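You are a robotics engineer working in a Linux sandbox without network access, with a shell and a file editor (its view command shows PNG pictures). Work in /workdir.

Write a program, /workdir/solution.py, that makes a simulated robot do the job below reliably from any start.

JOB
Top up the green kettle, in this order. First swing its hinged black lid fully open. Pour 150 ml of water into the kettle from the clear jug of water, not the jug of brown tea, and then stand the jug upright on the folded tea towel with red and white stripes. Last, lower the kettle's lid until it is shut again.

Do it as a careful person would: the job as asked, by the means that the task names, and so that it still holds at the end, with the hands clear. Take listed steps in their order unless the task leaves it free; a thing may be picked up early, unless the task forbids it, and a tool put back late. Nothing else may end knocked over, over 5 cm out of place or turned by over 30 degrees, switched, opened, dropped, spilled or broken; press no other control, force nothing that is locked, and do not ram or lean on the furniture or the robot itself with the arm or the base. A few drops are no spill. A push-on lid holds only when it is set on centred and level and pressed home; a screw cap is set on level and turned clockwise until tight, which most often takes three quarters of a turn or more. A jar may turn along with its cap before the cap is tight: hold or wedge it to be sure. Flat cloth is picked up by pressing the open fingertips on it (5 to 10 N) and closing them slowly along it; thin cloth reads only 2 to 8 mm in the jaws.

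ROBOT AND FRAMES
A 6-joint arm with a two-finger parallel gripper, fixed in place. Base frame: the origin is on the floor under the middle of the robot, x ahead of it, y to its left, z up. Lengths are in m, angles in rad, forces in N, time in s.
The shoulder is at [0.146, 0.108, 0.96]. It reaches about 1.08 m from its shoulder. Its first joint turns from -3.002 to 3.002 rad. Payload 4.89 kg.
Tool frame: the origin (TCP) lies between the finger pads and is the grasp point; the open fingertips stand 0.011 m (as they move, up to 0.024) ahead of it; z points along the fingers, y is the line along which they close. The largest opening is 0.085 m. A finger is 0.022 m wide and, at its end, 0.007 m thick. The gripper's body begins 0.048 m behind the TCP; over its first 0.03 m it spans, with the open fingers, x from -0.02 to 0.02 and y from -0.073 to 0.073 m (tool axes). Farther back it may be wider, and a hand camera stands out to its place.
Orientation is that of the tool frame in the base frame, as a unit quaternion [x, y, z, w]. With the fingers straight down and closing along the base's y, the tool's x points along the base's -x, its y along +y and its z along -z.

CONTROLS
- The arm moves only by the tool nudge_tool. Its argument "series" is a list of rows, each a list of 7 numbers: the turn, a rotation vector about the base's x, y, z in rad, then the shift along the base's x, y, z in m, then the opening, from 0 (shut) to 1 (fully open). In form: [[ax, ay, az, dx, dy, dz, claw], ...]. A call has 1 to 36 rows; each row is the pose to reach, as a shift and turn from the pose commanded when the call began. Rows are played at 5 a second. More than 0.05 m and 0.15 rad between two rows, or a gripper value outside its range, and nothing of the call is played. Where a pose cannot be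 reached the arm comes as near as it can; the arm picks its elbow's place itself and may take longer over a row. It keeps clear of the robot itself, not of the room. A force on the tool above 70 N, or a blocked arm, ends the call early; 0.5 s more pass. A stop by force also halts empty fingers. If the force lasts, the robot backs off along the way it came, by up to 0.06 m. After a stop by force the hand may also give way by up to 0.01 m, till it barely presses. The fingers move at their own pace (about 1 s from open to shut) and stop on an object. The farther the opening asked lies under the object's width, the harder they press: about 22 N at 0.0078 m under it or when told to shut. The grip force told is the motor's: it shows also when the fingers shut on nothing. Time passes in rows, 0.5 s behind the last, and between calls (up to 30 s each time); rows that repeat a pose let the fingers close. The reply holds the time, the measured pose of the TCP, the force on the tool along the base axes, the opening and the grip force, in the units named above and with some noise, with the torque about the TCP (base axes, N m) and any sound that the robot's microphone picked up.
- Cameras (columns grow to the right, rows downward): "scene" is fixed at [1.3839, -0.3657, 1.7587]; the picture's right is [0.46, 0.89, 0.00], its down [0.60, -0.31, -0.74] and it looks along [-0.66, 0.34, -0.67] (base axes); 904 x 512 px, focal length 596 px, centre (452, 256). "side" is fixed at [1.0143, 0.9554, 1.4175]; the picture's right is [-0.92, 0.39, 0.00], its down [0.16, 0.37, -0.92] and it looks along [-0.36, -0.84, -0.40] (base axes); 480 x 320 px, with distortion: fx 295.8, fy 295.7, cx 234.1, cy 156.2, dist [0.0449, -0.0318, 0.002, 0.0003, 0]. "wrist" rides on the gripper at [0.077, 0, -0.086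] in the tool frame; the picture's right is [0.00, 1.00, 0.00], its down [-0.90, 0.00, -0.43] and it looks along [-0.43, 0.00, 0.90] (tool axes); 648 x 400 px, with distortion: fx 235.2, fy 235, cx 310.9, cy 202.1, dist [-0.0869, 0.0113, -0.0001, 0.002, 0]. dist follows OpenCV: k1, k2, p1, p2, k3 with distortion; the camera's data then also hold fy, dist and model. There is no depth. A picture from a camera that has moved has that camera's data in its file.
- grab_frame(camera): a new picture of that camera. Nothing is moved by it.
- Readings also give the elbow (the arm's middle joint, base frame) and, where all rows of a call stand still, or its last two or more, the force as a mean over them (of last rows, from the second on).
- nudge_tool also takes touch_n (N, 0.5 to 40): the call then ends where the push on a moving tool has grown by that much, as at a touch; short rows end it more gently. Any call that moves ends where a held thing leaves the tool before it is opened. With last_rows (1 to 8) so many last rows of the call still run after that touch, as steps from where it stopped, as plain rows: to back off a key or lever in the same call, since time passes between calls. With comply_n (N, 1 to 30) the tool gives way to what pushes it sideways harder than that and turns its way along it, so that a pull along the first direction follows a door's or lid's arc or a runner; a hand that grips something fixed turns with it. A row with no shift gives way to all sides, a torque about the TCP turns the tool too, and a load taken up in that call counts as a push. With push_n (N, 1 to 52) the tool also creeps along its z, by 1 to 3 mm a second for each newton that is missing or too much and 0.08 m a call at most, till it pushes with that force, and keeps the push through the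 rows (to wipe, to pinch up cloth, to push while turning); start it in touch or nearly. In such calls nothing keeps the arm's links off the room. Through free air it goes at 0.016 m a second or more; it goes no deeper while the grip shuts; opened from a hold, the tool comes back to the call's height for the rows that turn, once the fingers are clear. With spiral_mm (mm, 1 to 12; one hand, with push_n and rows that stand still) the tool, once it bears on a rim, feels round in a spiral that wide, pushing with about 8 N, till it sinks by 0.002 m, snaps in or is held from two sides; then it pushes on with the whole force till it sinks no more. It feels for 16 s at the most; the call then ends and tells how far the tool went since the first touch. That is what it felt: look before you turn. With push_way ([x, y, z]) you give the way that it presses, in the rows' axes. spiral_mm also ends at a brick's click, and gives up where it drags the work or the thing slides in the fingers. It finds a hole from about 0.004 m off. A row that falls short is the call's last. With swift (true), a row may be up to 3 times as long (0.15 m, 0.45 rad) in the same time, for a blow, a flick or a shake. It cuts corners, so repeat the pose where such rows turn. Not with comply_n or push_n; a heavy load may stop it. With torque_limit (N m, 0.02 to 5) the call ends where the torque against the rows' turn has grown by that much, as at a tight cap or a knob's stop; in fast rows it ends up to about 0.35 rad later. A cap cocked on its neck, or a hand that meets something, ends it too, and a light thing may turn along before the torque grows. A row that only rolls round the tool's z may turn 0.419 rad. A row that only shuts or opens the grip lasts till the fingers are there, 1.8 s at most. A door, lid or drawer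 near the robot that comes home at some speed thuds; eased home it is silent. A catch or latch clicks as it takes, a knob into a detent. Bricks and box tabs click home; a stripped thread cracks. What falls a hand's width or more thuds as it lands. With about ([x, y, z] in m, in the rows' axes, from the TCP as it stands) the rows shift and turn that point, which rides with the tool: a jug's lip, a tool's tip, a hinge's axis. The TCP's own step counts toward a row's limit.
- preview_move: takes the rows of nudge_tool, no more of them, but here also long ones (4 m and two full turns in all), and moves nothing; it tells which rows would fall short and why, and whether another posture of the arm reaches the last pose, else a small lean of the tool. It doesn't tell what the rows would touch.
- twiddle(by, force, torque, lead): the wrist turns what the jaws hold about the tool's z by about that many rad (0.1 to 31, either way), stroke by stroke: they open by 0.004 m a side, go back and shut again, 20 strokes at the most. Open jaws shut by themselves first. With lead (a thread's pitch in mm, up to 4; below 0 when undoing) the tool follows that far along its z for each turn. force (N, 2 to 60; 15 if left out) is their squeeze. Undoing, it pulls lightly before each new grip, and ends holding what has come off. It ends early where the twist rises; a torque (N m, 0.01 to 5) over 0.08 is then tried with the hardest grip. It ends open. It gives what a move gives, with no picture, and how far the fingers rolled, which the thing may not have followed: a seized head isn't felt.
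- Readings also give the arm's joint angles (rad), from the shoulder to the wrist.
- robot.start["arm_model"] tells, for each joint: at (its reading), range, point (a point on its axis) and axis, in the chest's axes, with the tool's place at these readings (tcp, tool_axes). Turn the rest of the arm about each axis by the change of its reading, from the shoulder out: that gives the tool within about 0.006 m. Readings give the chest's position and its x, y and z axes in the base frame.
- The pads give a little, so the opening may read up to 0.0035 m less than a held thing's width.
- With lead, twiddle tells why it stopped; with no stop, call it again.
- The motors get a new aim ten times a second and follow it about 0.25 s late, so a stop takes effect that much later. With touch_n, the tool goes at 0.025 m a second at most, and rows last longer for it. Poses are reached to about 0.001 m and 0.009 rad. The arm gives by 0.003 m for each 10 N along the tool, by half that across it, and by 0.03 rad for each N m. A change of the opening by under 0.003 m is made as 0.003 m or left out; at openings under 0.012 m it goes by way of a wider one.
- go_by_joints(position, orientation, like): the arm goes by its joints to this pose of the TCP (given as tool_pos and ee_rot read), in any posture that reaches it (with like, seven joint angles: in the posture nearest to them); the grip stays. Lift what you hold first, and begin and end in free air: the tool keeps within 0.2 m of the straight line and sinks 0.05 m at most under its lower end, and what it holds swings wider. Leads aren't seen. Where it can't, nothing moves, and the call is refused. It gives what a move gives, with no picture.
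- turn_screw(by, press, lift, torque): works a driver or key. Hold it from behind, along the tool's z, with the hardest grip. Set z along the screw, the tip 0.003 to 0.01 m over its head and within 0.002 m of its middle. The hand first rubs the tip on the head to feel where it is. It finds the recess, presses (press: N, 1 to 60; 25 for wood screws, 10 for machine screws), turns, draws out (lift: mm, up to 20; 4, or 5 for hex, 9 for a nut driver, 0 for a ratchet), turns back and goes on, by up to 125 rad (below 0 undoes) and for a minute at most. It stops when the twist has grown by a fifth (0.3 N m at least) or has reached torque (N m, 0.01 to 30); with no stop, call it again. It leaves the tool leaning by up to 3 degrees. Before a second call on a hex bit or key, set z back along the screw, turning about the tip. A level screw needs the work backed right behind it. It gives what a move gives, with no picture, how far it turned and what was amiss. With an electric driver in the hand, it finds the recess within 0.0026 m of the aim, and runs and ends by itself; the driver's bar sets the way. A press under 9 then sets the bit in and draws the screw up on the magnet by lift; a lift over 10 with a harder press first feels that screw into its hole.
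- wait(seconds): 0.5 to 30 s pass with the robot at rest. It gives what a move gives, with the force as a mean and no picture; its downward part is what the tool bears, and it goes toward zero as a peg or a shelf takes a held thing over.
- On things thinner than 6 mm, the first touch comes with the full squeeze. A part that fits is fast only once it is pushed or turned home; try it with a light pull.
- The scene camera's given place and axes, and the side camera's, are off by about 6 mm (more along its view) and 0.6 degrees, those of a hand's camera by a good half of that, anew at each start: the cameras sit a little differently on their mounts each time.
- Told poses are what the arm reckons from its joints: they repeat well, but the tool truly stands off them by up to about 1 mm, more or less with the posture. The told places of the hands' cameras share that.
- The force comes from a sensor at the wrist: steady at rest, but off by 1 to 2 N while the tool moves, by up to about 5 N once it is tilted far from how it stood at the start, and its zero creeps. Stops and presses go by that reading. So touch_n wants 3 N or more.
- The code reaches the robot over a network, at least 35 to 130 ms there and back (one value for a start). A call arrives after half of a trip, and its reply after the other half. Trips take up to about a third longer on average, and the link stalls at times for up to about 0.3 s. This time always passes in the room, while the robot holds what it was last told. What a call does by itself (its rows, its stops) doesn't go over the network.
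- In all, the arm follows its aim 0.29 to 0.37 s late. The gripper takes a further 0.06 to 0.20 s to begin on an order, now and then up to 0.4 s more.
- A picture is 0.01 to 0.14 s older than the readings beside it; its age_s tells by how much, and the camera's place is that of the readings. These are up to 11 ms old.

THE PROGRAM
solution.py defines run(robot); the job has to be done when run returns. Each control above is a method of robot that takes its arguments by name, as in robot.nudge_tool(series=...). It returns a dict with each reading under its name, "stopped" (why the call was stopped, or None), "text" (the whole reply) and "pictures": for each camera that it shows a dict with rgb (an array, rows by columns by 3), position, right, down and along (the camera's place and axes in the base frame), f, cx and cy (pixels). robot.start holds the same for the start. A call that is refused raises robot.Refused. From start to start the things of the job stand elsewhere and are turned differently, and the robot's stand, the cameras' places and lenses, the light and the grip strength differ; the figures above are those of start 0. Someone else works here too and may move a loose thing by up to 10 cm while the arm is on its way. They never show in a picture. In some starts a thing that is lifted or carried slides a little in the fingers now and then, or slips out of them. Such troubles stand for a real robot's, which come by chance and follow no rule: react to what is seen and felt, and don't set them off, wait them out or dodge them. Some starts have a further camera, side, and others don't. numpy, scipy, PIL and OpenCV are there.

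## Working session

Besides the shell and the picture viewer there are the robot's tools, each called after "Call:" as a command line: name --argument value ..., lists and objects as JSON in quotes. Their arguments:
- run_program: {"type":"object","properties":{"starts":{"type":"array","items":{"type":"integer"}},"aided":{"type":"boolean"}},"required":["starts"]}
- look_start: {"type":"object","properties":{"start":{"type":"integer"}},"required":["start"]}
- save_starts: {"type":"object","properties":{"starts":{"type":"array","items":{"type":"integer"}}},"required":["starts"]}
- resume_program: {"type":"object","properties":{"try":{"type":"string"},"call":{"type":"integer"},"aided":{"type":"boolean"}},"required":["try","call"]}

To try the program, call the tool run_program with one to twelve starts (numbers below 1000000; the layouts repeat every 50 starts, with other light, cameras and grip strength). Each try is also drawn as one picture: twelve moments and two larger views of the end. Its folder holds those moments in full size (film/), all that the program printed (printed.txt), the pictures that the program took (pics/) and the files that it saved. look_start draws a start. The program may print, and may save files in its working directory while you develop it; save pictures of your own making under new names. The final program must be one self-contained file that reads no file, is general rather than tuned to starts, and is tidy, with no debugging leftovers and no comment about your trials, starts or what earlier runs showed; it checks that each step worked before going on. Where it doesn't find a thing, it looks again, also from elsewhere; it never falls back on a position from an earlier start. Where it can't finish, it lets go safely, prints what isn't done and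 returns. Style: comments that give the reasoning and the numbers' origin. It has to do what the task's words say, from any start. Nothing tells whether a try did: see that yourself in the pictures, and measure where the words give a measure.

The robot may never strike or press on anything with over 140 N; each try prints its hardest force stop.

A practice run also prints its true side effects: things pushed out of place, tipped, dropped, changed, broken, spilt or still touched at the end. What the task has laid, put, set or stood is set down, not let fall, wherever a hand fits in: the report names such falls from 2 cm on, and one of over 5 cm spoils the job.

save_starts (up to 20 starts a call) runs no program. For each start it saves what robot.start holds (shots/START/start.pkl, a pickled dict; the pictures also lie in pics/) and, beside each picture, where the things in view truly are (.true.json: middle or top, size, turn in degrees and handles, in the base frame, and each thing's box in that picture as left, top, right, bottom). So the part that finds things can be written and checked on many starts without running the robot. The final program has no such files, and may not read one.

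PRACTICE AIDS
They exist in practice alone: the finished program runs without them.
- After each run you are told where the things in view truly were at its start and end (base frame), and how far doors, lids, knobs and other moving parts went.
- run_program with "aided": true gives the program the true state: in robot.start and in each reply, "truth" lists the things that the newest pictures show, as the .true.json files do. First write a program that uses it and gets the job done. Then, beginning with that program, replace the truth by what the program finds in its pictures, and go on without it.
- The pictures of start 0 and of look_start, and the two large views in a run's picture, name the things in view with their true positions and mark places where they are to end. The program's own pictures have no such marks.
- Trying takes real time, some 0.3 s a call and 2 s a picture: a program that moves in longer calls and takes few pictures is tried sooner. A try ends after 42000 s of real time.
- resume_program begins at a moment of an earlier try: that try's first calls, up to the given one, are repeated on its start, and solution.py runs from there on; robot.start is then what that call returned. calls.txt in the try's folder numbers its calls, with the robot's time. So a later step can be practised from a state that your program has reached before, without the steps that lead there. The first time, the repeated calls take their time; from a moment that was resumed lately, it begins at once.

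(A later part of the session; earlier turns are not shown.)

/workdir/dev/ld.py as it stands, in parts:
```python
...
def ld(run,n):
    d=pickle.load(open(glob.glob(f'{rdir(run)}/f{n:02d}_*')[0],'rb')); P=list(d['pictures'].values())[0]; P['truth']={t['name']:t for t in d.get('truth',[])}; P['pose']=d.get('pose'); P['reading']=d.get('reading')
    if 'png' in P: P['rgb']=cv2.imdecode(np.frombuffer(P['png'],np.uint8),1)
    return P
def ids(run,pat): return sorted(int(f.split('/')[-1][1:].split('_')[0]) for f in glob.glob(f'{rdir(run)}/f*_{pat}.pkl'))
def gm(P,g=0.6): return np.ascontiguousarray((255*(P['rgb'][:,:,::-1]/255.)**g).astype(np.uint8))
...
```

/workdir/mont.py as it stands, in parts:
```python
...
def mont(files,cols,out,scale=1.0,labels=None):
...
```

Call:
run_program --starts '[0,2,5,6,8,16]' --aided true

```text
start 0: the program ran to its end; ended at 210 s after 119 calls; force stops 0; side effects: water jug is still touched; picture: runs/015_start0/film.png
truly, at the start (base frame, m): kettle lid middle [0.805, -0.376, 1.071], turned to -0.0 degrees (shut 0.0, open 95.0); water jug middle [0.88, 0.2, 0.935], turned -38.0 degrees; kettle middle [0.787, -0.355, 0.967], turned 129.0 degrees; folded tea towel middle [0.814, 0.425, 0.878], turned 149.0 degrees
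truly, at the end (base frame, m): kettle lid middle [0.761, -0.322, 1.133], turned to 95.0 degrees (shut 0.0, open 95.0); water jug middle [0.882, 0.196, 1.048], turned -23.0 degrees; kettle middle [0.788, -0.355, 0.967], turned 129.0 degrees; folded tea towel middle [0.814, 0.425, 0.878], turned 149.0 degrees; food box lid middle [1.06, 0.14, 0.938], turned -84.0 degrees; food box middle [1.06, 0.14, 0.903], turned -84.0 degrees; rice bowl middle [1.022, 0.0, 0.897], turned -90.0 degrees; lotus seeds jar lid middle [1.16, 0.28, 0.963], turned -90.0 degrees; lotus seeds jar middle [1.16, 0.28, 0.918], turned -90.0 degrees; kumquat middle [1.19, 0.099, 0.883], turned -40.0 degrees; colander middle [1.17, -0.075, 0.918], turned -90.0 degrees
truly, parts that move: kettle lid turns from 0 (shut) to 95 (open) degrees: -0 at the start, -0 to 95 on the way, 95 at the end; kettle hundred degree key slides from 0 (shut) to 3 (open) mm: -0 at the start, -0 to -0 on the way, -0 at the end; kettle eighty five degree key slides from 0 (shut) to 3 (open) mm: -0 at the start, -0 to -0 on the way, -0 at the end; kettle forty five degree key slides from 0 (shut) to 3 (open) mm: -0 at the start, -0 to -0 on the way, -0 at the end; peninsula top drawer slides from 0 (shut) to 450 (open) mm: 0 at the start, 0 to 0 on the way, 0 at the end
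6.52 -2.61  3.12  3.41  6.17  1.38]
done: opening the kettle's lid
[114s f20] measure Jug d=[-0.48 -0.47  0.48] r=[-0.04  0.16  0.24] sup ['0.86/206', '0.80/245'] mount [ 6.52 -2.61  3.12  3.41  6.17  1.38] [452, 452]
  plan_grasp 2.7s around -70 lean 16
[124s f21] confirm Jug 0.89/200 d=[-0.08  0.47 -0.14] r=[-0.   -0.   -0.53]
  glide [0.025, 5] True None [0.3, -0.4, -0.3] left [-0.09  0.1  -0.05]
[128s f22] confirm Jug 0.90/188 d=[-0.38  0.35 -0.33] r=[ 0.   -0.   -0.47]
  shut 0.0068 21.7 [0.6, 0.3, 0.0]
[134s f23] inhand sup 0.83 tcp in jug [ 16.69 -43.83 123.15] chg [-0.28  0.67  4.13] tilt 0.8/1 w 6.8 ml 449.6
[142s f24] inhand sup 0.89 tcp in jug [ 19.33 -43.78 125.33] chg [-1.24  0.73  3.48] tilt 0.6/1 w 6.1 ml 448.7
[153s f25] inhand sup 0.61 tcp in jug [ 19.32 -43.43 125.88] chg [0.4  0.73 0.06] tilt 1.2/1 w 6.1 ml 447.8
[153s f25] measure Kettle d=[-0.35  0.36 -0.35] r=[ 0.    0.   -0.08] lid 94.9/95.0 sup ['0.68/264', '0.70/290'] mount [ 6.52 -2.61  3.12  3.41  6.17  1.38]
[160s f26] inhand sup 0.69 tcp in jug [ 19.54 -43.39 125.38] chg [-0.26 -0.35 -0.08] tilt 0.4/1 w 6.1 ml 449.2
[160s f26] confirm Kettle 0.81/157 d=[ 1.57  1.61 -0.81] r=[0.   0.   0.05]
[164s f27] inhand sup 0.87 tcp in jug [ 19.58 -43.4  125.27] chg [ 0.37 -0.02  0.34] tilt 31.4/31 w 6.1 ml 419.4
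[164s f27] confirm Kettle 0.79/91 d=[-0.03  0.23 -0.44] r=[ 0.    0.   -0.13]
[164s f27] TIP water 448.7 amount 150.0 brim 45.5 peak 61.31 bearing [60.] beyond [6.] beside [0.] short [-21.65 -12.5    0.  ]
[168s f28] inhand sup 0.70 tcp in jug [ 22.36 -42.45 127.26] chg [-2.05  0.41  3.58] tilt 0.9/1 w 4.4 ml 448.1
[174s f29] inhand sup 0.68 tcp in jug [ 24.39 -40.72 128.36] chg [-0.34  0.77  3.43] tilt 0.8/0 w 3.2 ml 448.1
[179s f30] inhand sup 0.67 tcp in jug [ 24.28 -40.52 128.46] chg [-0.28 -0.22 -0.  ] tilt 0.4/0 w 3.2 ml 447.2
[179s f30] towel [814.67 423.33 887.  ]
151 ml poured
done: pouring 150 ml
setback: the jug in the hand cannot be made out
setback: the jug in the hand cannot be made out
setback: the jug in the hand cannot be made out
setback: the jug in the hand cannot be made out
setback: the jug in the hand cannot be made out
setback: the jug in the hand cannot be made out
setback: the jug in the hand cannot be made out
setback: the jug in the hand cannot be made out
setback: the jug in the hand cannot be made out
setback: the jug in the hand cannot be made out
not done: standing the jug on the towel, shutting the lid, getting the hand clear
END sim 210.1 real 583

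start 2: the program ran to its end; ended at 289 s after 168 calls; force stops 0; side effects: none; picture: runs/015_start2/film.png
truly, at the start (base frame, m): kettle lid middle [0.877, -0.025, 1.071], turned to -0.0 degrees (shut 0.0, open 95.0); water jug middle [0.898, 0.161, 0.935], turned 19.0 degrees; kettle middle [0.85, -0.025, 0.967], turned -179.0 degrees; folded tea towel middle [0.891, 0.365, 0.878], turned 19.0 degrees
truly, at the end (base frame, m): kettle lid middle [0.806, -0.025, 1.133], turned to 95.0 degrees (shut 0.0, open 95.0); water jug middle [0.899, 0.161, 0.935], turned 19.0 degrees; kettle middle [0.849, -0.026, 0.967], turned 180.0 degrees; folded tea towel middle [0.891, 0.365, 0.878], turned 19.0 degrees
truly, parts that move: kettle lid turns from 0 (shut) to 95 (open) degrees: -0 at the start, -0 to 95 on the way, 95 at the end; peninsula top drawer slides from 0 (shut) to 450 (open) mm: 0 at the start, 0 to 0 on the way, 0 at the end
chg [-0.04  0.07 -0.01] tilt 0.1/0 w 6.5 ml 323.2
[209s f38] confirm Kettle 0.73/75 d=[-0.5  -1.29 -0.29] r=[0.   0.   0.48]
[213s f39] confirm Kettle 0.56/146 d=[ 2.6   0.85 -0.94] r=[ 0.    0.   -0.32]
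setback: the jug in the hand cannot be made out
[218s f40] inhand sup 0.85 tcp in jug [ 16.36  47.02 121.86] chg [-0.11 -0.19  0.02] tilt 0.2/0 w 6.5 ml 323.2
[218s f42] locate True d=[ 2.34 -5.66 -0.  ] r=[0.   0.   0.29] lid 95.0/95.0 | d=[  86.22  -42.44 -141.14] r=[-0.    0.14 19.18] | towel [890.67 363.33 887.  ]
[226s f43] inhand sup 0.68 tcp in jug [ 15.11  46.13 121.67] chg [ 0.21  0.05 -0.01] tilt 0.2/0 w 6.5 ml 324.2
[229s f44] inhand sup 0.78 tcp in jug [ 16.49  45.78 122.28] chg [-0.12 -0.04  0.01] tilt 0.1/0 w 6.5 ml 323.3
[229s f44] measure Kettle d=[-0.96 -0.09 -1.25] r=[0.   0.   0.06] lid 94.4/95.0 sup ['0.71/282', '0.71/277'] mount [ 0.27  1.04  1.08 -1.82  3.63 -6.52]
[236s f45] inhand sup 0.83 tcp in jug [ 15.95  46.41 121.69] chg [-0.09  0.25 -0.02] tilt 0.3/0 w 6.5 ml 323.9
[236s f45] confirm Kettle 0.72/74 d=[-0.55 -2.23 -0.08] r=[0.   0.   0.58]
[240s f46] confirm Kettle 0.55/142 d=[ 2.07  0.46 -0.89] r=[ 0.    0.   -0.34]
setback: the jug in the hand cannot be made out
[245s f47] inhand sup 0.84 tcp in jug [ 15.84  46.   122.02] chg [-0.11 -0.1   0.01] tilt 0.3/0 w 6.5 ml 323.3
[245s f49] locate True d=[ 2.32 -5.7  -0.  ] r=[0.   0.   0.29] lid 95.0/95.0 | d=[  85.22  -43.08 -141.14] r=[-0.    0.14 18.18] | towel [890.67 363.33 887.  ]
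[252s f50] inhand sup 0.69 tcp in jug [ 15.73  45.98 122.03] chg [ 0.25 -0.09  0.  ] tilt 0.3/0 w 6.5 ml 324.1
[255s f51] inhand sup 0.75 tcp in jug [ 16.15  46.06 121.48] chg [-0.3   0.1  -0.01] tilt 0.1/0 w 6.5 ml 323.3
[255s f51] measure Kettle d=[-0.78 -0.08 -1.18] r=[0.   0.   0.06] lid 94.5/95.0 sup ['0.72/282', '0.71/278'] mount [ 0.27  1.04  1.08 -1.82  3.63 -6.52]
[262s f52] inhand sup 0.84 tcp in jug [ 16.07  45.96 121.91] chg [ 0.26  0.22 -0.02] tilt 0.3/0 w 6.5 ml 322.7
[262s f52] confirm Kettle 0.72/74 d=[-0.55 -2.04 -0.17] r=[0.   0.   0.43]
[266s f53] confirm Kettle 0.56/140 d=[ 1.47  0.26 -0.99] r=[ 0.    0.   -0.29]
setback: the jug in the hand cannot be made out
[275s f54] inhand sup 0.88 tcp in jug [ 16.54  46.11 122.2 ] chg [-0.02 -0.33  0.03] tilt 0.3/0 w 6.5 ml 324.3
  glide [0.01, 4] False stopped in row 13: the force on the tool changed b [0.0, 0.9, -3.6] left [-0.25 -0.   -8.53]
not done: pouring 150 ml, standing the jug on the towel, shutting the lid
END sim 288.9 real 1074

start 5: the program ran to its end; ended at 259 s after 160 calls; force stops 0; side effects: none; picture: runs/015_start5/film.png
truly, at the start (base frame, m): kettle lid middle [0.713, -0.142, 1.071], turned to -0.0 degrees (shut 0.0, open 95.0); water jug middle [0.822, 0.083, 0.935], turned 59.0 degrees; kettle middle [0.738, -0.152, 0.967], turned -22.0 degrees; folded tea towel middle [0.823, 0.486, 0.878], turned 170.0 degrees
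truly, at the end (base frame, m): kettle lid middle [0.778, -0.167, 1.133], turned to 95.0 degrees (shut 0.0, open 95.0); water jug middle [0.823, 0.088, 0.935], turned 47.0 degrees; kettle middle [0.738, -0.151, 0.967], turned -21.0 degrees; folded tea towel middle [0.823, 0.486, 0.878], turned 170.0 degrees
truly, parts that move: kettle lid turns from 0 (shut) to 95 (open) degrees: -0 at the start, -0 to 95 on the way, 95 at the end; kettle eighty five degree key slides from 0 (shut) to 3 (open) mm: -0 at the start, -0 to -0 on the way, -0 at the end; kettle forty five degree key slides from 0 (shut) to 3 (open) mm: -0 at the start, -0 to -0 on the way, -0 at the end
p 0.69 tcp in jug [ 38.24  29.98 125.3 ] chg [ 0.5  -0.62  0.05] tilt 0.8/1 w 4.0 ml 427.3
[184s f40] inhand sup 0.78 tcp in jug [ 37.71  29.51 125.1 ] chg [-0.4   0.13 -0.02] tilt 0.5/0 w 4.0 ml 428.8
[184s f40] measure Kettle d=[ 0.53 -1.26 -1.45] r=[0.   0.   0.16] lid 94.6/95.0 sup ['0.74/224', '0.78/221'] mount [ 0.98  0.82  0.77  3.26 -5.03  0.35]
[190s f41] inhand sup 0.76 tcp in jug [ 38.42  29.86 125.07] chg [ 0.19  0.21 -0.01] tilt 0.3/0 w 4.0 ml 429.0
[195s f44] confirm Kettle 0.56/184 d=[ 0.91 -0.43 -0.96] r=[0.   0.   0.02]
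setback: the jug in the hand cannot be made out
[199s f45] inhand sup 0.72 tcp in jug [ 38.21  29.98 125.01] chg [-0.09  0.03 -0.  ] tilt 0.3/0 w 4.0 ml 428.2
[199s f47] locate True d=[3.8  3.25 0.  ] r=[ 0.    0.   -0.29] lid 95.0/95.0 | d=[ 191.52   91.65 -184.79] r=[-0.21  0.3  37.36] | towel [822. 488. 887.]
[205s f48] inhand sup 0.71 tcp in jug [ 38.35  29.44 125.43] chg [ 0.37 -0.38  0.03] tilt 0.5/1 w 4.0 ml 428.7
[210s f49] inhand sup 0.79 tcp in jug [ 38.68  29.16 132.94] chg [-0.61  0.12 -0.02] tilt 0.4/0 w 2.9 ml 428.6
[210s f49] measure Kettle d=[ 0.26 -1.17 -1.33] r=[0.   0.   0.11] lid 94.6/95.0 sup ['0.74/223', '0.76/221'] mount [ 0.98  0.82  0.77  3.26 -5.03  0.35]
[216s f50] inhand sup 0.80 tcp in jug [ 38.95  29.31 133.02] chg [-0.02  0.3  -0.03] tilt 0.3/0 w 2.9 ml 430.7
[220s f53] confirm Kettle 0.57/189 d=[ 1.08 -0.6  -0.9 ] r=[ 0.    0.   -0.02]
setback: the jug in the hand cannot be made out
[225s f54] inhand sup 0.74 tcp in jug [ 38.93  29.54 135.81] chg [-0.25  0.01 -0.  ] tilt 0.4/0 w 2.9 ml 430.3
[225s f56] locate True d=[3.7  3.35 0.  ] r=[ 0.    0.   -0.29] lid 95.0/95.0 | d=[ 191.78   90.98 -181.79] r=[-0.21  0.3  39.36] | towel [822. 488. 887.]
[231s f57] inhand sup 0.71 tcp in jug [ 38.9   29.73 135.63] chg [ 0.17 -0.09  0.01] tilt 0.2/0 w 2.9 ml 429.7
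[236s f58] inhand sup 0.77 tcp in jug [ 39.24  28.88 135.92] chg [-0.09 -0.31  0.02] tilt 0.4/0 w 2.9 ml 429.0
[236s f58] measure Kettle d=[ 0.62 -1.25 -1.75] r=[0.   0.   0.11] lid 94.8/95.0 sup ['0.74/235', '0.76/222'] mount [ 0.98  0.82  0.77  3.26 -5.03  0.35]
[245s f59] inhand sup 0.86 tcp in jug [ 41.18  32.71 147.12] chg [-4.63  0.43  0.35] tilt 4.6/6 w 3.6 ml 426.5
  glide [0.01, 4] False stopped in row 14: the force on the tool changed b [0.9, 0.3, -5.1] left [ -0.53  -0.5  -10.47]
setback: the kettle cannot be poured into with this grasp
not done: pouring 150 ml, standing the jug on the towel, shutting the lid
END sim 258.9 real 1145

start 6: the program ran to its end; ended at 358 s after 223 calls; force stops 0; side effects: water jug tipped; spilled 271 ml or g; spilled 45 ml, which were soaked up; water jug was dropped, not set down; something was spilt; picture: runs/015_start6/film.png
truly, at the start (base frame, m): kettle lid middle [0.739, -0.26, 1.071], turned to -0.0 degrees (shut 0.0, open 95.0); water jug middle [0.726, 0.052, 0.935], turned -97.0 degrees; kettle middle [0.737, -0.287, 0.967], turned -94.0 degrees; folded tea towel middle [0.778, 0.439, 0.878], turned -114.0 degrees
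truly, at the end (base frame, m): kettle lid middle [0.734, -0.33, 1.133], turned to 95.0 degrees (shut 0.0, open 95.0); water jug middle [-0.321, 1.641, 0.037], turned 28.0 degrees; kettle middle [0.737, -0.288, 0.967], turned -95.0 degrees; folded tea towel middle [0.778, 0.439, 0.878], turned -114.0 degrees
truly, parts that move: kettle lid turns from 0 (shut) to 95 (open) degrees: -0 at the start, -0 to 95 on the way, 95 at the end; kettle hundred degree key slides from 0 (shut) to 3 (open) mm: -0 at the start, -0 to -0 on the way, -0 at the end; kettle eighty five degree key slides from 0 (shut) to 3 (open) mm: -0 at the start, -0 to -0 on the way, -0 at the end; kettle forty five degree key slides from 0 (shut) to 3 (open) mm: -0 at the start, -0 to -0 on the way, -0 at the end
-0.24    0.02 -124.84] | towel [777. 434. 887.]
setback: the kettle, the jug of water and the towel were not all found
[261s f64] locate False d=[ 0.61 -2.35  0.  ] r=[ 0.    0.   -1.21] lid 95.0/95.0 | d=[ 1067.12 -1558.45   898.76] r=[  -0.24    0.02 -124.84] | towel [778. 436. 887.]
[268s f67] locate False d=[ 0.73 -2.11  0.  ] r=[ 0.    0.   -1.21] lid 95.0/95.0 | d=[ 1067.12 -1558.45   898.76] r=[  -0.24    0.02 -124.84] | towel [777.33 432.67 887.  ]
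[278s f70] locate False d=[ 0.78 -1.96  0.  ] r=[ 0.    0.   -1.21] lid 95.0/95.0 | d=[ 1067.12 -1558.45   898.76] r=[  -0.24    0.02 -124.84] | towel [777.33 432.67 887.  ]
[286s f73] locate False d=[ 0.62 -2.24  0.  ] r=[ 0.    0.   -1.21] lid 95.0/95.0 | d=[ 1067.12 -1558.45   898.76] r=[  -0.24    0.02 -124.84] | towel [777. 434. 887.]
setback: the kettle, the jug of water and the towel were not all found
[298s f77] locate False d=[ 0.51 -2.54  0.  ] r=[ 0.    0.   -1.21] lid 95.0/95.0 | d=[ 1067.12 -1558.45   898.76] r=[  -0.24    0.02 -124.84] | towel [777.33 432.67 887.  ]
[304s f80] locate False d=[ 0.68 -2.26  0.  ] r=[ 0.    0.   -1.21] lid 95.0/95.0 | d=[ 1067.12 -1558.45   898.76] r=[  -0.24    0.02 -124.84] | towel [776. 432. 887.]
[314s f83] locate False d=[ 0.63 -2.05  0.  ] r=[ 0.    0.   -1.21] lid 95.0/95.0 | d=[ 1067.12 -1558.45   898.76] r=[  -0.24    0.02 -124.84] | towel [777.33 432.67 887.  ]
[322s f86] locate False d=[ 0.58 -2.25 -0.  ] r=[ 0.    0.   -1.21] lid 95.0/95.0 | d=[ 1067.12 -1558.45   898.76] r=[  -0.24    0.02 -124.84] | towel [777. 434. 887.]
setback: the kettle, the jug of water and the towel were not all found
[333s f90] locate False d=[ 0.58 -2.33  0.  ] r=[ 0.    0.   -1.21] lid 95.0/95.0 | d=[ 1067.12 -1558.45   898.76] r=[  -0.24    0.02 -124.84] | towel [778. 436. 887.]
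[340s f93] locate False d=[ 0.66 -2.09 -0.  ] r=[ 0.    0.   -1.21] lid 95.0/95.0 | d=[ 1067.12 -1558.45   898.76] r=[  -0.24    0.02 -124.84] | towel [776. 432. 887.]
[350s f96] locate False d=[ 0.49 -1.95 -0.  ] r=[ 0.    0.   -1.21] lid 95.0/95.0 | d=[ 1067.12 -1558.45   898.76] r=[  -0.24    0.02 -124.84] | towel [776. 432. 887.]
[358s f99] locate False d=[ 0.45 -2.05  0.  ] r=[ 0.    0.   -1.21] lid 95.0/95.0 | d=[ 1067.12 -1558.45   898.76] r=[  -0.24    0.02 -124.84] | towel [777.33 435.33 887.  ]
setback: the kettle, the jug of water and the towel were not all found
not done: pouring 150 ml, standing the jug on the towel, shutting the lid, getting the hand clear
END sim 357.8 real 2347

start 8: the program ran to its end; ended at 262 s after 147 calls; force stops 0; side effects: none; picture: runs/015_start8/film.png
truly, at the start (base frame, m): kettle lid middle [0.729, -0.131, 1.071], turned to -0.0 degrees (shut 0.0, open 95.0); water jug middle [0.759, 0.036, 0.935], turned 140.0 degrees; kettle middle [0.756, -0.132, 0.967], turned -1.0 degrees; folded tea towel middle [0.731, 0.275, 0.878], turned 31.0 degrees
truly, at the end (base frame, m): kettle lid middle [0.728, -0.131, 1.071], turned to 0.0 degrees (shut 0.0, open 95.0); water jug middle [0.753, 0.283, 0.952], turned 20.0 degrees; kettle middle [0.755, -0.131, 0.967], turned 0.0 degrees; folded tea towel middle [0.731, 0.275, 0.878], turned 31.0 degrees
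truly, parts that move: kettle lid turns from 0 (shut) to 95 (open) degrees: -0 at the start, -0 to 95 on the way, 0 at the end; kettle eighty five degree key slides from 0 (shut) to 3 (open) mm: -0 at the start, -0 to -0 on the way, -0 at the end; kettle hundred degree key slides from 0 (shut) to 3 (open) mm: -0 at the start, -0 to -0 on the way, -0 at the end; kettle forty five degree key slides from 0 (shut) to 3 (open) mm: -0 at the start, -0 to -0 on the way, -0 at the end
0.62] r=[ 0.    0.   -0.05]
[140s f24] inhand sup 0.83 tcp in jug [ 16.5   45.41 121.6 ] chg [ 0.01 -0.1  -1.73] tilt 40.6/41 w 6.3 ml 309.9
[140s f24] confirm Kettle 0.85/117 d=[ 0.26  0.73 -0.68] r=[0.   0.   0.07]
[140s f24] TIP water 337.8 amount 150.0 brim 54.6 peak 69.70 bearing [90.] beyond [6.] beside [0.] short [-12.5  -21.65   0.  ]
[144s f25] inhand sup 0.92 tcp in jug [ 15.63  45.55 121.7 ] chg [ 0.23 -0.27  1.56] tilt 0.3/0 w 6.3 ml 339.7
[150s f26] inhand sup 0.62 tcp in jug [ 17.01  45.04 121.82] chg [-0.03  0.34 -1.46] tilt 0.2/0 w 6.3 ml 339.0
[155s f27] inhand sup 0.78 tcp in jug [ 16.5   44.7  122.39] chg [-0.22 -0.45 -0.39] tilt 0.4/0 w 6.3 ml 339.5
[155s f27] towel [732. 276. 887.]
148 ml poured
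done: pouring 150 ml
[161s f28] inhand sup 0.78 tcp in jug [ 16.38  44.81 122.25] chg [-0.09  0.11  0.32] tilt 0.2/0 w 6.3 ml 338.5
  glide [0.01, 4] False stopped in row 15: the force on the tool changed b [-1.7, 0.0, -2.9] left [-0.43 -0.09 -8.35]
[179s f30] measure Jug d=[-1.31  0.06 -0.07] r=[-0.14  0.17  0.06] sup ['0.87/246', '0.77/245'] mount [ 1.58  2.66 -4.57 -1.05  3.52  2.72] [342, 346]
done: standing the jug on the towel
[187s f32] measure Kettle d=[-0.7   0.86 -1.09] r=[ 0.    0.   -0.32] lid 95.3/95.0 sup ['0.68/314', '0.70/286'] mount [ 1.58  2.66 -4.57 -1.05  3.52  2.72]
  lid_stroke 0.4s push 95>60 el [70. 70.]
  shut 0.0 28.7 [-0.6, 0.9, 1.1]
[202s f33] confirm Kettle 0.69/132 d=[ 1.    0.42 -0.09] r=[ 0.    0.   -0.25]
  glide [0.025, 5] True None [-3.0, 0.8, 0.4] left [ 0.81 -0.08 -0.04]
[206s f34] confirm Kettle 0.82/60 d=[ 1.16 -0.25 -0.13] r=[ 0.   0.  -0.2]
  glide [0.022, 0.25, 15] True None [-1.5, 0.6, 0.8] left [-0.1   0.41 -0.16]
  shut 0.0 29.7 [-1.5, 0.6, 0.8]
[224s f36] measure Kettle d=[0.81 0.62 0.07] r=[ 0.    0.   -0.59] lid 58.2/58.7 sup ['0.78/295', '0.74/301'] mount [ 1.58  2.66 -4.57 -1.05  3.52  2.72]
  lid_stroke 0.0s hold 58>-2 el [75.49 64.11]
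[233s f37] confirm Kettle 0.81/266 d=[ 0.12 -0.14  0.35] r=[0.   0.   1.16]
  glide [0.025, 5] True None [-0.8, 0.1, -0.4] left [ 0.47  0.28 -0.23]
[237s f38] confirm Kettle 0.78/255 d=[ 0.09 -0.45 -0.08] r=[0.   0.   0.68]
  shut 0.0081 39.7 [-1.2, 0.2, -0.8]
  glide [0.022, 0.25, 15] True None [3.4, -1.8, 6.2] left [-0.44  0.28 -3.95]
TEXT 246.0 ['heard: click']
[256s f40] measure Kettle d=[ 1.17  0.12 -0.01] r=[ 0.    0.   -0.17] lid -0.6/0.0 sup ['0.74/270', '0.75/243'] mount [ 1.58  2.66 -4.57 -1.05  3.52  2.72]
done: shutting the lid
END sim 262.2 real 717

start 16: the program ran to its end; ended at 216 s after 116 calls; force stops 0; side effects: none; picture: runs/015_start16/film.png
truly, at the start (base frame, m): kettle lid middle [0.656, -0.115, 1.071], turned to -0.0 degrees (shut 0.0, open 95.0); water jug middle [0.654, 0.157, 0.935], turned 72.0 degrees; kettle middle [0.663, -0.089, 0.967], turned 74.0 degrees; folded tea towel middle [0.878, 0.263, 0.878], turned 71.0 degrees
truly, at the end (base frame, m): kettle lid middle [0.656, -0.113, 1.071], turned to -0.0 degrees (shut 0.0, open 95.0); water jug middle [0.861, 0.278, 0.952], turned 136.0 degrees; kettle middle [0.663, -0.086, 0.967], turned 74.0 degrees; folded tea towel middle [0.878, 0.263, 0.878], turned 71.0 degrees
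truly, parts that move: kettle lid turns from 0 (shut) to 95 (open) degrees: -0 at the start, -0 to 95 on the way, -0 at the end; peninsula top drawer slides from 0 (shut) to 450 (open) mm: 0 at the start, 0 to 0 on the way, 0 at the end
 tilt 0.7/1 w 6.3 ml 372.7
[108s f17] inhand sup 0.81 tcp in jug [ 15.48  45.07 122.33] chg [-0.32 -0.45  0.04] tilt 0.6/0 w 6.3 ml 371.0
[112s f18] inhand sup 0.82 tcp in jug [ 15.68  45.4  125.19] chg [ 0.67  1.13 -0.1 ] tilt 0.8/1 w 5.9 ml 371.3
[112s f18] measure Kettle d=[ 0.05  2.02 -1.63] r=[0.   0.   0.34] lid 90.3/95.0 sup ['0.73/188', '0.71/298'] mount [ 2.01  1.6   2.88  1.47 -3.87  3.9 ]
[118s f19] inhand sup 0.61 tcp in jug [ 14.3   45.6  126.08] chg [-0.17  0.18 -0.01] tilt 0.2/0 w 5.6 ml 372.0
[118s f19] confirm Kettle 0.84/113 d=[-0.69 -0.69 -1.15] r=[ 0.    0.   -0.61]
[122s f20] inhand sup 0.87 tcp in jug [ 14.41  45.63 125.85] chg [ 0.47  0.09 -0.02] tilt 37.8/38 w 5.6 ml 365.0
[122s f20] confirm Kettle 0.66/123 d=[-0.29 -1.31  0.34] r=[ 0.    0.   -0.01]
[122s f20] TIP water 371.7 amount 150.0 brim 52.1 peak 66.95 bearing [115.] beyond [6.] beside [8.] short [-21.65  12.5   60.  ]
[127s f21] inhand sup 0.62 tcp in jug [ 14.69  45.48 125.61] chg [-0.28 -0.06  0.01] tilt 0.2/0 w 5.6 ml 372.5
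[132s f22] inhand sup 0.83 tcp in jug [ 13.49  45.78 127.25] chg [ 0.    0.51 -0.04] tilt 0.5/1 w 4.9 ml 372.9
[136s f23] inhand sup 0.80 tcp in jug [ 13.5   45.65 128.06] chg [ 0.18  0.22 -0.02] tilt 0.8/1 w 4.9 ml 373.0
[136s f23] towel [876. 264. 887.]
149 ml poured
done: pouring 150 ml
[146s f24] inhand sup 0.88 tcp in jug [ 12.69  46.51 131.02] chg [-0.36 -0.22  0.03] tilt 0.4/0 w 2.8 ml 371.1
  glide [0.01, 4] False stopped in row 15: the force on the tool changed b [0.4, -0.6, -2.3] left [ 0.08 -0.06 -7.68]
[164s f26] measure Jug d=[ 0.19  0.64 -0.86] r=[-0.   -0.14  0.01] sup ['0.84/216', '0.81/246'] mount [ 2.01  1.6   2.88  1.47 -3.87  3.9 ] [377, 381]
done: standing the jug on the towel
[175s f28] measure Kettle d=[-0.39  1.59 -0.98] r=[ 0.    0.   -0.22] lid 94.8/95.0 sup ['0.69/272', '0.71/232'] mount [ 2.01  1.6   2.88  1.47 -3.87  3.9 ]
  lid_stroke 0.0s hold 95>-2 el [30.2 68. ]
[184s f29] confirm Kettle 0.76/273 d=[ 0.21 -0.94 -0.6 ] r=[ 0.   0.  -0.1]
  glide [0.025, 5] True None [-2.7, 0.6, -0.8] left [-0.23  0.2  -0.18]
[189s f30] confirm Kettle 0.73/265 d=[ 0.37 -0.75 -0.63] r=[0.   0.   0.07]
  shut 0.008 27.6 [-3.6, 0.5, 1.5]
  glide [0.022, 0.25, 15] True None [2.6, 0.3, 12.7] left [-0.55 -0.73 -5.07]
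TEXT 201.5 ['heard: click']
[212s f32] measure Kettle d=[ 0.31  2.14 -0.2 ] r=[ 0.    0.   -0.06] lid 0.1/-0.0 sup ['0.76/231', '0.75/284'] mount [ 2.01  1.6   2.88  1.47 -3.87  3.9 ]
done: shutting the lid
END sim 216.0 real 514
```

```bash
cd /workdir/runs; for s in 5 6; do echo == $s; grep -E "inhand|setback|TEXT|shut|plan_grasp" 015_start$s/printed.txt | sed 's/inhand sup//; s/tcp in jug//; s/ ml .*//' | head -42 | cut -c1-150; done; echo; grep -h -E "lid_stroke|0.022|TEXT|setback.*(lid|kettle is)" 015_start{0,2,8,16}/printed.txt | cut -c1-150
```

```text
== 5
  shut 0.0076 26.8 [1.1, 0.1, 0.4]
  shut 0.0 18.1 [-2.2, -0.1, 0.6]
  shut 0.0 17.4 [-1.3, 4.3, -4.7]
  plan_grasp 1.9s around 40 lean 4
  shut 0.0059 26.8 [0.5, -1.1, 0.4]
[120s f20]  0.87  [ 36.64  31.59 121.73] chg [-0.87 -0.05  1.35] tilt 0.6/1 w 6.5
[128s f21]  0.66  [ 36.2   31.7  121.07] chg [-0.14 -0.6  -0.67] tilt 0.6/1 w 6.5
[132s f22]  0.61  [ 36.78  31.21 121.97] chg [ 0.16 -0.03  0.22] tilt 0.6/0 w 6.5
[138s f23]  0.76  [ 36.73  31.53 121.36] chg [0.23 0.53 0.17] tilt 0.6/0 w 6.5
setback: the jug in the hand cannot be made out
[146s f27]  0.75  [ 36.51  32.12 121.41] chg [-0.19 -0.13 -0.16] tilt 0.4/0 w 6.5
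[153s f30]  0.66  [ 37.03  31.79 121.51] chg [ 0.27 -0.13 -0.22] tilt 0.3/0 w 6.5
[157s f31]  0.74  [ 37.65  29.7  124.35] chg [-0.38 -0.68  0.05] tilt 0.8/1 w 4.9
[164s f32]  0.79  [ 37.99  30.25 124.18] chg [ 0.19  0.35 -0.03] tilt 0.4/0 w 4.9
setback: the jug in the hand cannot be made out
[173s f36]  0.74  [ 37.68  29.87 124.46] chg [-0.12 -0.09  0.01] tilt 0.3/0 w 4.9
[179s f39]  0.69  [ 38.24  29.98 125.3 ] chg [ 0.5  -0.62  0.05] tilt 0.8/1 w 4.0
[184s f40]  0.78  [ 37.71  29.51 125.1 ] chg [-0.4   0.13 -0.02] tilt 0.5/0 w 4.0
[190s f41]  0.76  [ 38.42  29.86 125.07] chg [ 0.19  0.21 -0.01] tilt 0.3/0 w 4.0
setback: the jug in the hand cannot be made out
[199s f45]  0.72  [ 38.21  29.98 125.01] chg [-0.09  0.03 -0.  ] tilt 0.3/0 w 4.0
[205s f48]  0.71  [ 38.35  29.44 125.43] chg [ 0.37 -0.38  0.03] tilt 0.5/1 w 4.0
[210s f49]  0.79  [ 38.68  29.16 132.94] chg [-0.61  0.12 -0.02] tilt 0.4/0 w 2.9
[216s f50]  0.80  [ 38.95  29.31 133.02] chg [-0.02  0.3  -0.03] tilt 0.3/0 w 2.9
setback: the jug in the hand cannot be made out
[225s f54]  0.74  [ 38.93  29.54 135.81] chg [-0.25  0.01 -0.  ] tilt 0.4/0 w 2.9
[231s f57]  0.71  [ 38.9   29.73 135.63] chg [ 0.17 -0.09  0.01] tilt 0.2/0 w 2.9
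[236s f58]  0.77  [ 39.24  28.88 135.92] chg [-0.09 -0.31  0.02] tilt 0.4/0 w 2.9
[245s f59]  0.86  [ 41.18  32.71 147.12] chg [-4.63  0.43  0.35] tilt 4.6/6 w 3.6
setback: the kettle cannot be poured into with this grasp
not done: pouring 150 ml, standing the jug on the towel, shutting the lid
== 6
  shut 0.0081 26.7 [1.2, 1.6, 1.7]
  plan_grasp 3.0s around -70 lean 4
  shut 0.0065 27.1 [0.7, 0.7, 1.4]
[92s f16]  0.91  [ 16.68 -45.32 122.12] chg [-0.74 -0.05  0.45] tilt 0.9/1 w 6.5
[102s f17]  0.75  [ 17.46 -44.23 124.53] chg [ 0.29 -0.11  2.54] tilt 0.4/0 w 6.5
[106s f18]  0.83  [ 19.42 -44.25 125.63] chg [-0.23  0.18  3.11] tilt 0.4/0 w 5.7
[110s f19]  0.81  [ 19.57 -44.11 125.78] chg [ 0.13 -0.14  0.26] tilt 0.2/0 w 5.7
setback: the jug in the hand cannot be made out
[120s f21]  0.81  [ 19.46 -43.42 125.61] chg [-0.12 -0.04 -0.17] tilt 0.2/0 w 5.7
[126s f24]  0.83  [ 19.59 -43.6  124.88] chg [ 0.35 -0.19 -0.05] tilt 0.4/0 w 5.7
[130s f25]  0.86  [ 21.61 -42.81 127.42] chg [-0.44 -0.27  4.78] tilt 0.8/1 w 4.7
[136s f26]  0.77  [ 22.45 -42.24 126.65] chg [0.13 0.51 0.35] tilt 0.5/0 w 4.7
setback: the jug in the hand cannot be made out
[147s f30]  0.76  [ 23.55 -40.42 128.05] chg [ 1.25 -1.97  4.45] tilt 2.4/2 w 3.1
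[152s f33]  0.74  [ 23.5  -40.3  128.17] chg [ 0.19 -0.05 -0.07] tilt 0.2/0 w 3.1
[156s f34]  0.71  [ 24.41 -41.12 132.01] chg [-1.51  0.32  0.43] tilt 1.3/2 w 2.9
[162s f35]  0.69  [ 23.88 -40.14 132.12] chg [ 0.36 -0.05 -0.01] tilt 0.4/1 w 2.9
setback: the jug in the hand cannot be made out
[173s f39]  0.69  [ 23.69 -40.24 132.31] chg [-0.23 -0.14  0.09] tilt 0.2/1 w 2.9
[179s f42]  0.74  [ 24.28 -40.64 132.33] chg [0.57 0.12 0.12] tilt 0.6/1 w 2.9
[184s f43]  0.77  [ 24.29 -41.28 132.42] chg [-0.84  0.02 -0.12] tilt 0.3/1 w 2.9
[190s f44]  0.72  [ 24.65 -40.17 132.1 ] chg [0.6  0.2  0.19] tilt 0.6/0 w 2.9
setback: the jug in the hand cannot be made out
setback: the jug in the hand cannot be made out
TEXT 211.5 ['stopped in row 6: the held thing left the tool; the commanded pose is now the measured one']
setback: the jug in the hand cannot be made out
TEXT 213.3 ['heard: thud, thud, thud, thud']
setback: the kettle, the jug of water and the towel were not all found
setback: the kettle, the jug of water and the towel were not all found
setback: the kettle, the jug of water and the towel were not all found
setback: the kettle, the jug of water and the towel were not all found
not done: pouring 150 ml, standing the jug on the towel, shutting the lid, getting the hand clear

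setback: the kettle is not where it was seen
  lid_stroke 0.0s hold -0>97 el [65.82 27.1 ]
  glide [0.022, 0.25, 15] True None [1.9, -2.7, 1.6] left [-0.03  0.09 -1.18]
  lid_stroke 0.0s hold -0>97 el [70.31 28.  ]
  glide [0.022, 0.25, 15] True None [2.5, 1.3, 3.7] left [-0.14 -0.66 -1.4 ]
  lid_stroke 0.3s hold -1>60 el [65.22 75.86]
  glide [0.022, 0.25, 15] True None [-4.4, 1.3, -2.6] left [ 0.93  0.06 -0.44]
  lid_stroke 0.3s push 60>97 el [10. 10.]
  glide [0.022, 0.25, 15] True None [-7.0, -1.0, 2.7] left [ 0.97  0.37 -0.16]
  lid_stroke 0.4s push 95>60 el [70. 70.]
  glide [0.022, 0.25, 15] True None [-1.5, 0.6, 0.8] left [-0.1   0.41 -0.16]
  lid_stroke 0.0s hold 58>-2 el [75.49 64.11]
  glide [0.022, 0.25, 15] True None [3.4, -1.8, 6.2] left [-0.44  0.28 -3.95]
TEXT 246.0 ['heard: click']
  lid_stroke 0.0s hold -0>97 el [89.87 28.  ]
  glide [0.022, 0.25, 15] True None [-3.0, -0.2, 3.6] left [-0.03 -0.   -0.93]
  lid_stroke 0.0s hold 95>-2 el [30.2 68. ]
  glide [0.022, 0.25, 15] True None [2.6, 0.3, 12.7] left [-0.55 -0.73 -5.07]
TEXT 201.5 ['heard: click']
```

```bash
cd /workdir/dev; ls ../runs/015_start6 | sed -n '45,52p' | tr '\n' ' '; ls ../runs/015_start5 | sed -n '24,29p'| tr '\n' ' '; python -c "
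from tv import *
L=[(0,23),(0,27),(0,30),(0,31),(2,38),(2,39),(5,23),(5,26),(5,59),(6,20),(6,44),(6,47)]
L+=[(6,n) for n in ids((15,6),'wrist*') if 47<n<50]+[(8,24)]
mont([gm(ld((15,s),i),0.7) for s,i in L],3,'/workdir/v/a.png',0.8,labels=L)"
```

```text
f44_wrist_confirm.pkl f45_wrist_confirm.pkl f46_wrist_take_stock.pkl f47_wrist_set_down.pkl f48_wrist_survey.pkl f49_wrist_survey.pkl f50_scene_survey.pkl f51_side_survey.pkl f23_wrist_confirm.pkl f24_scene_confirm.pkl f25_side_confirm.pkl f26_wrist_confirm.pkl f27_wrist_take_stock.pkl f28_scene_take_stock.pkl 
```

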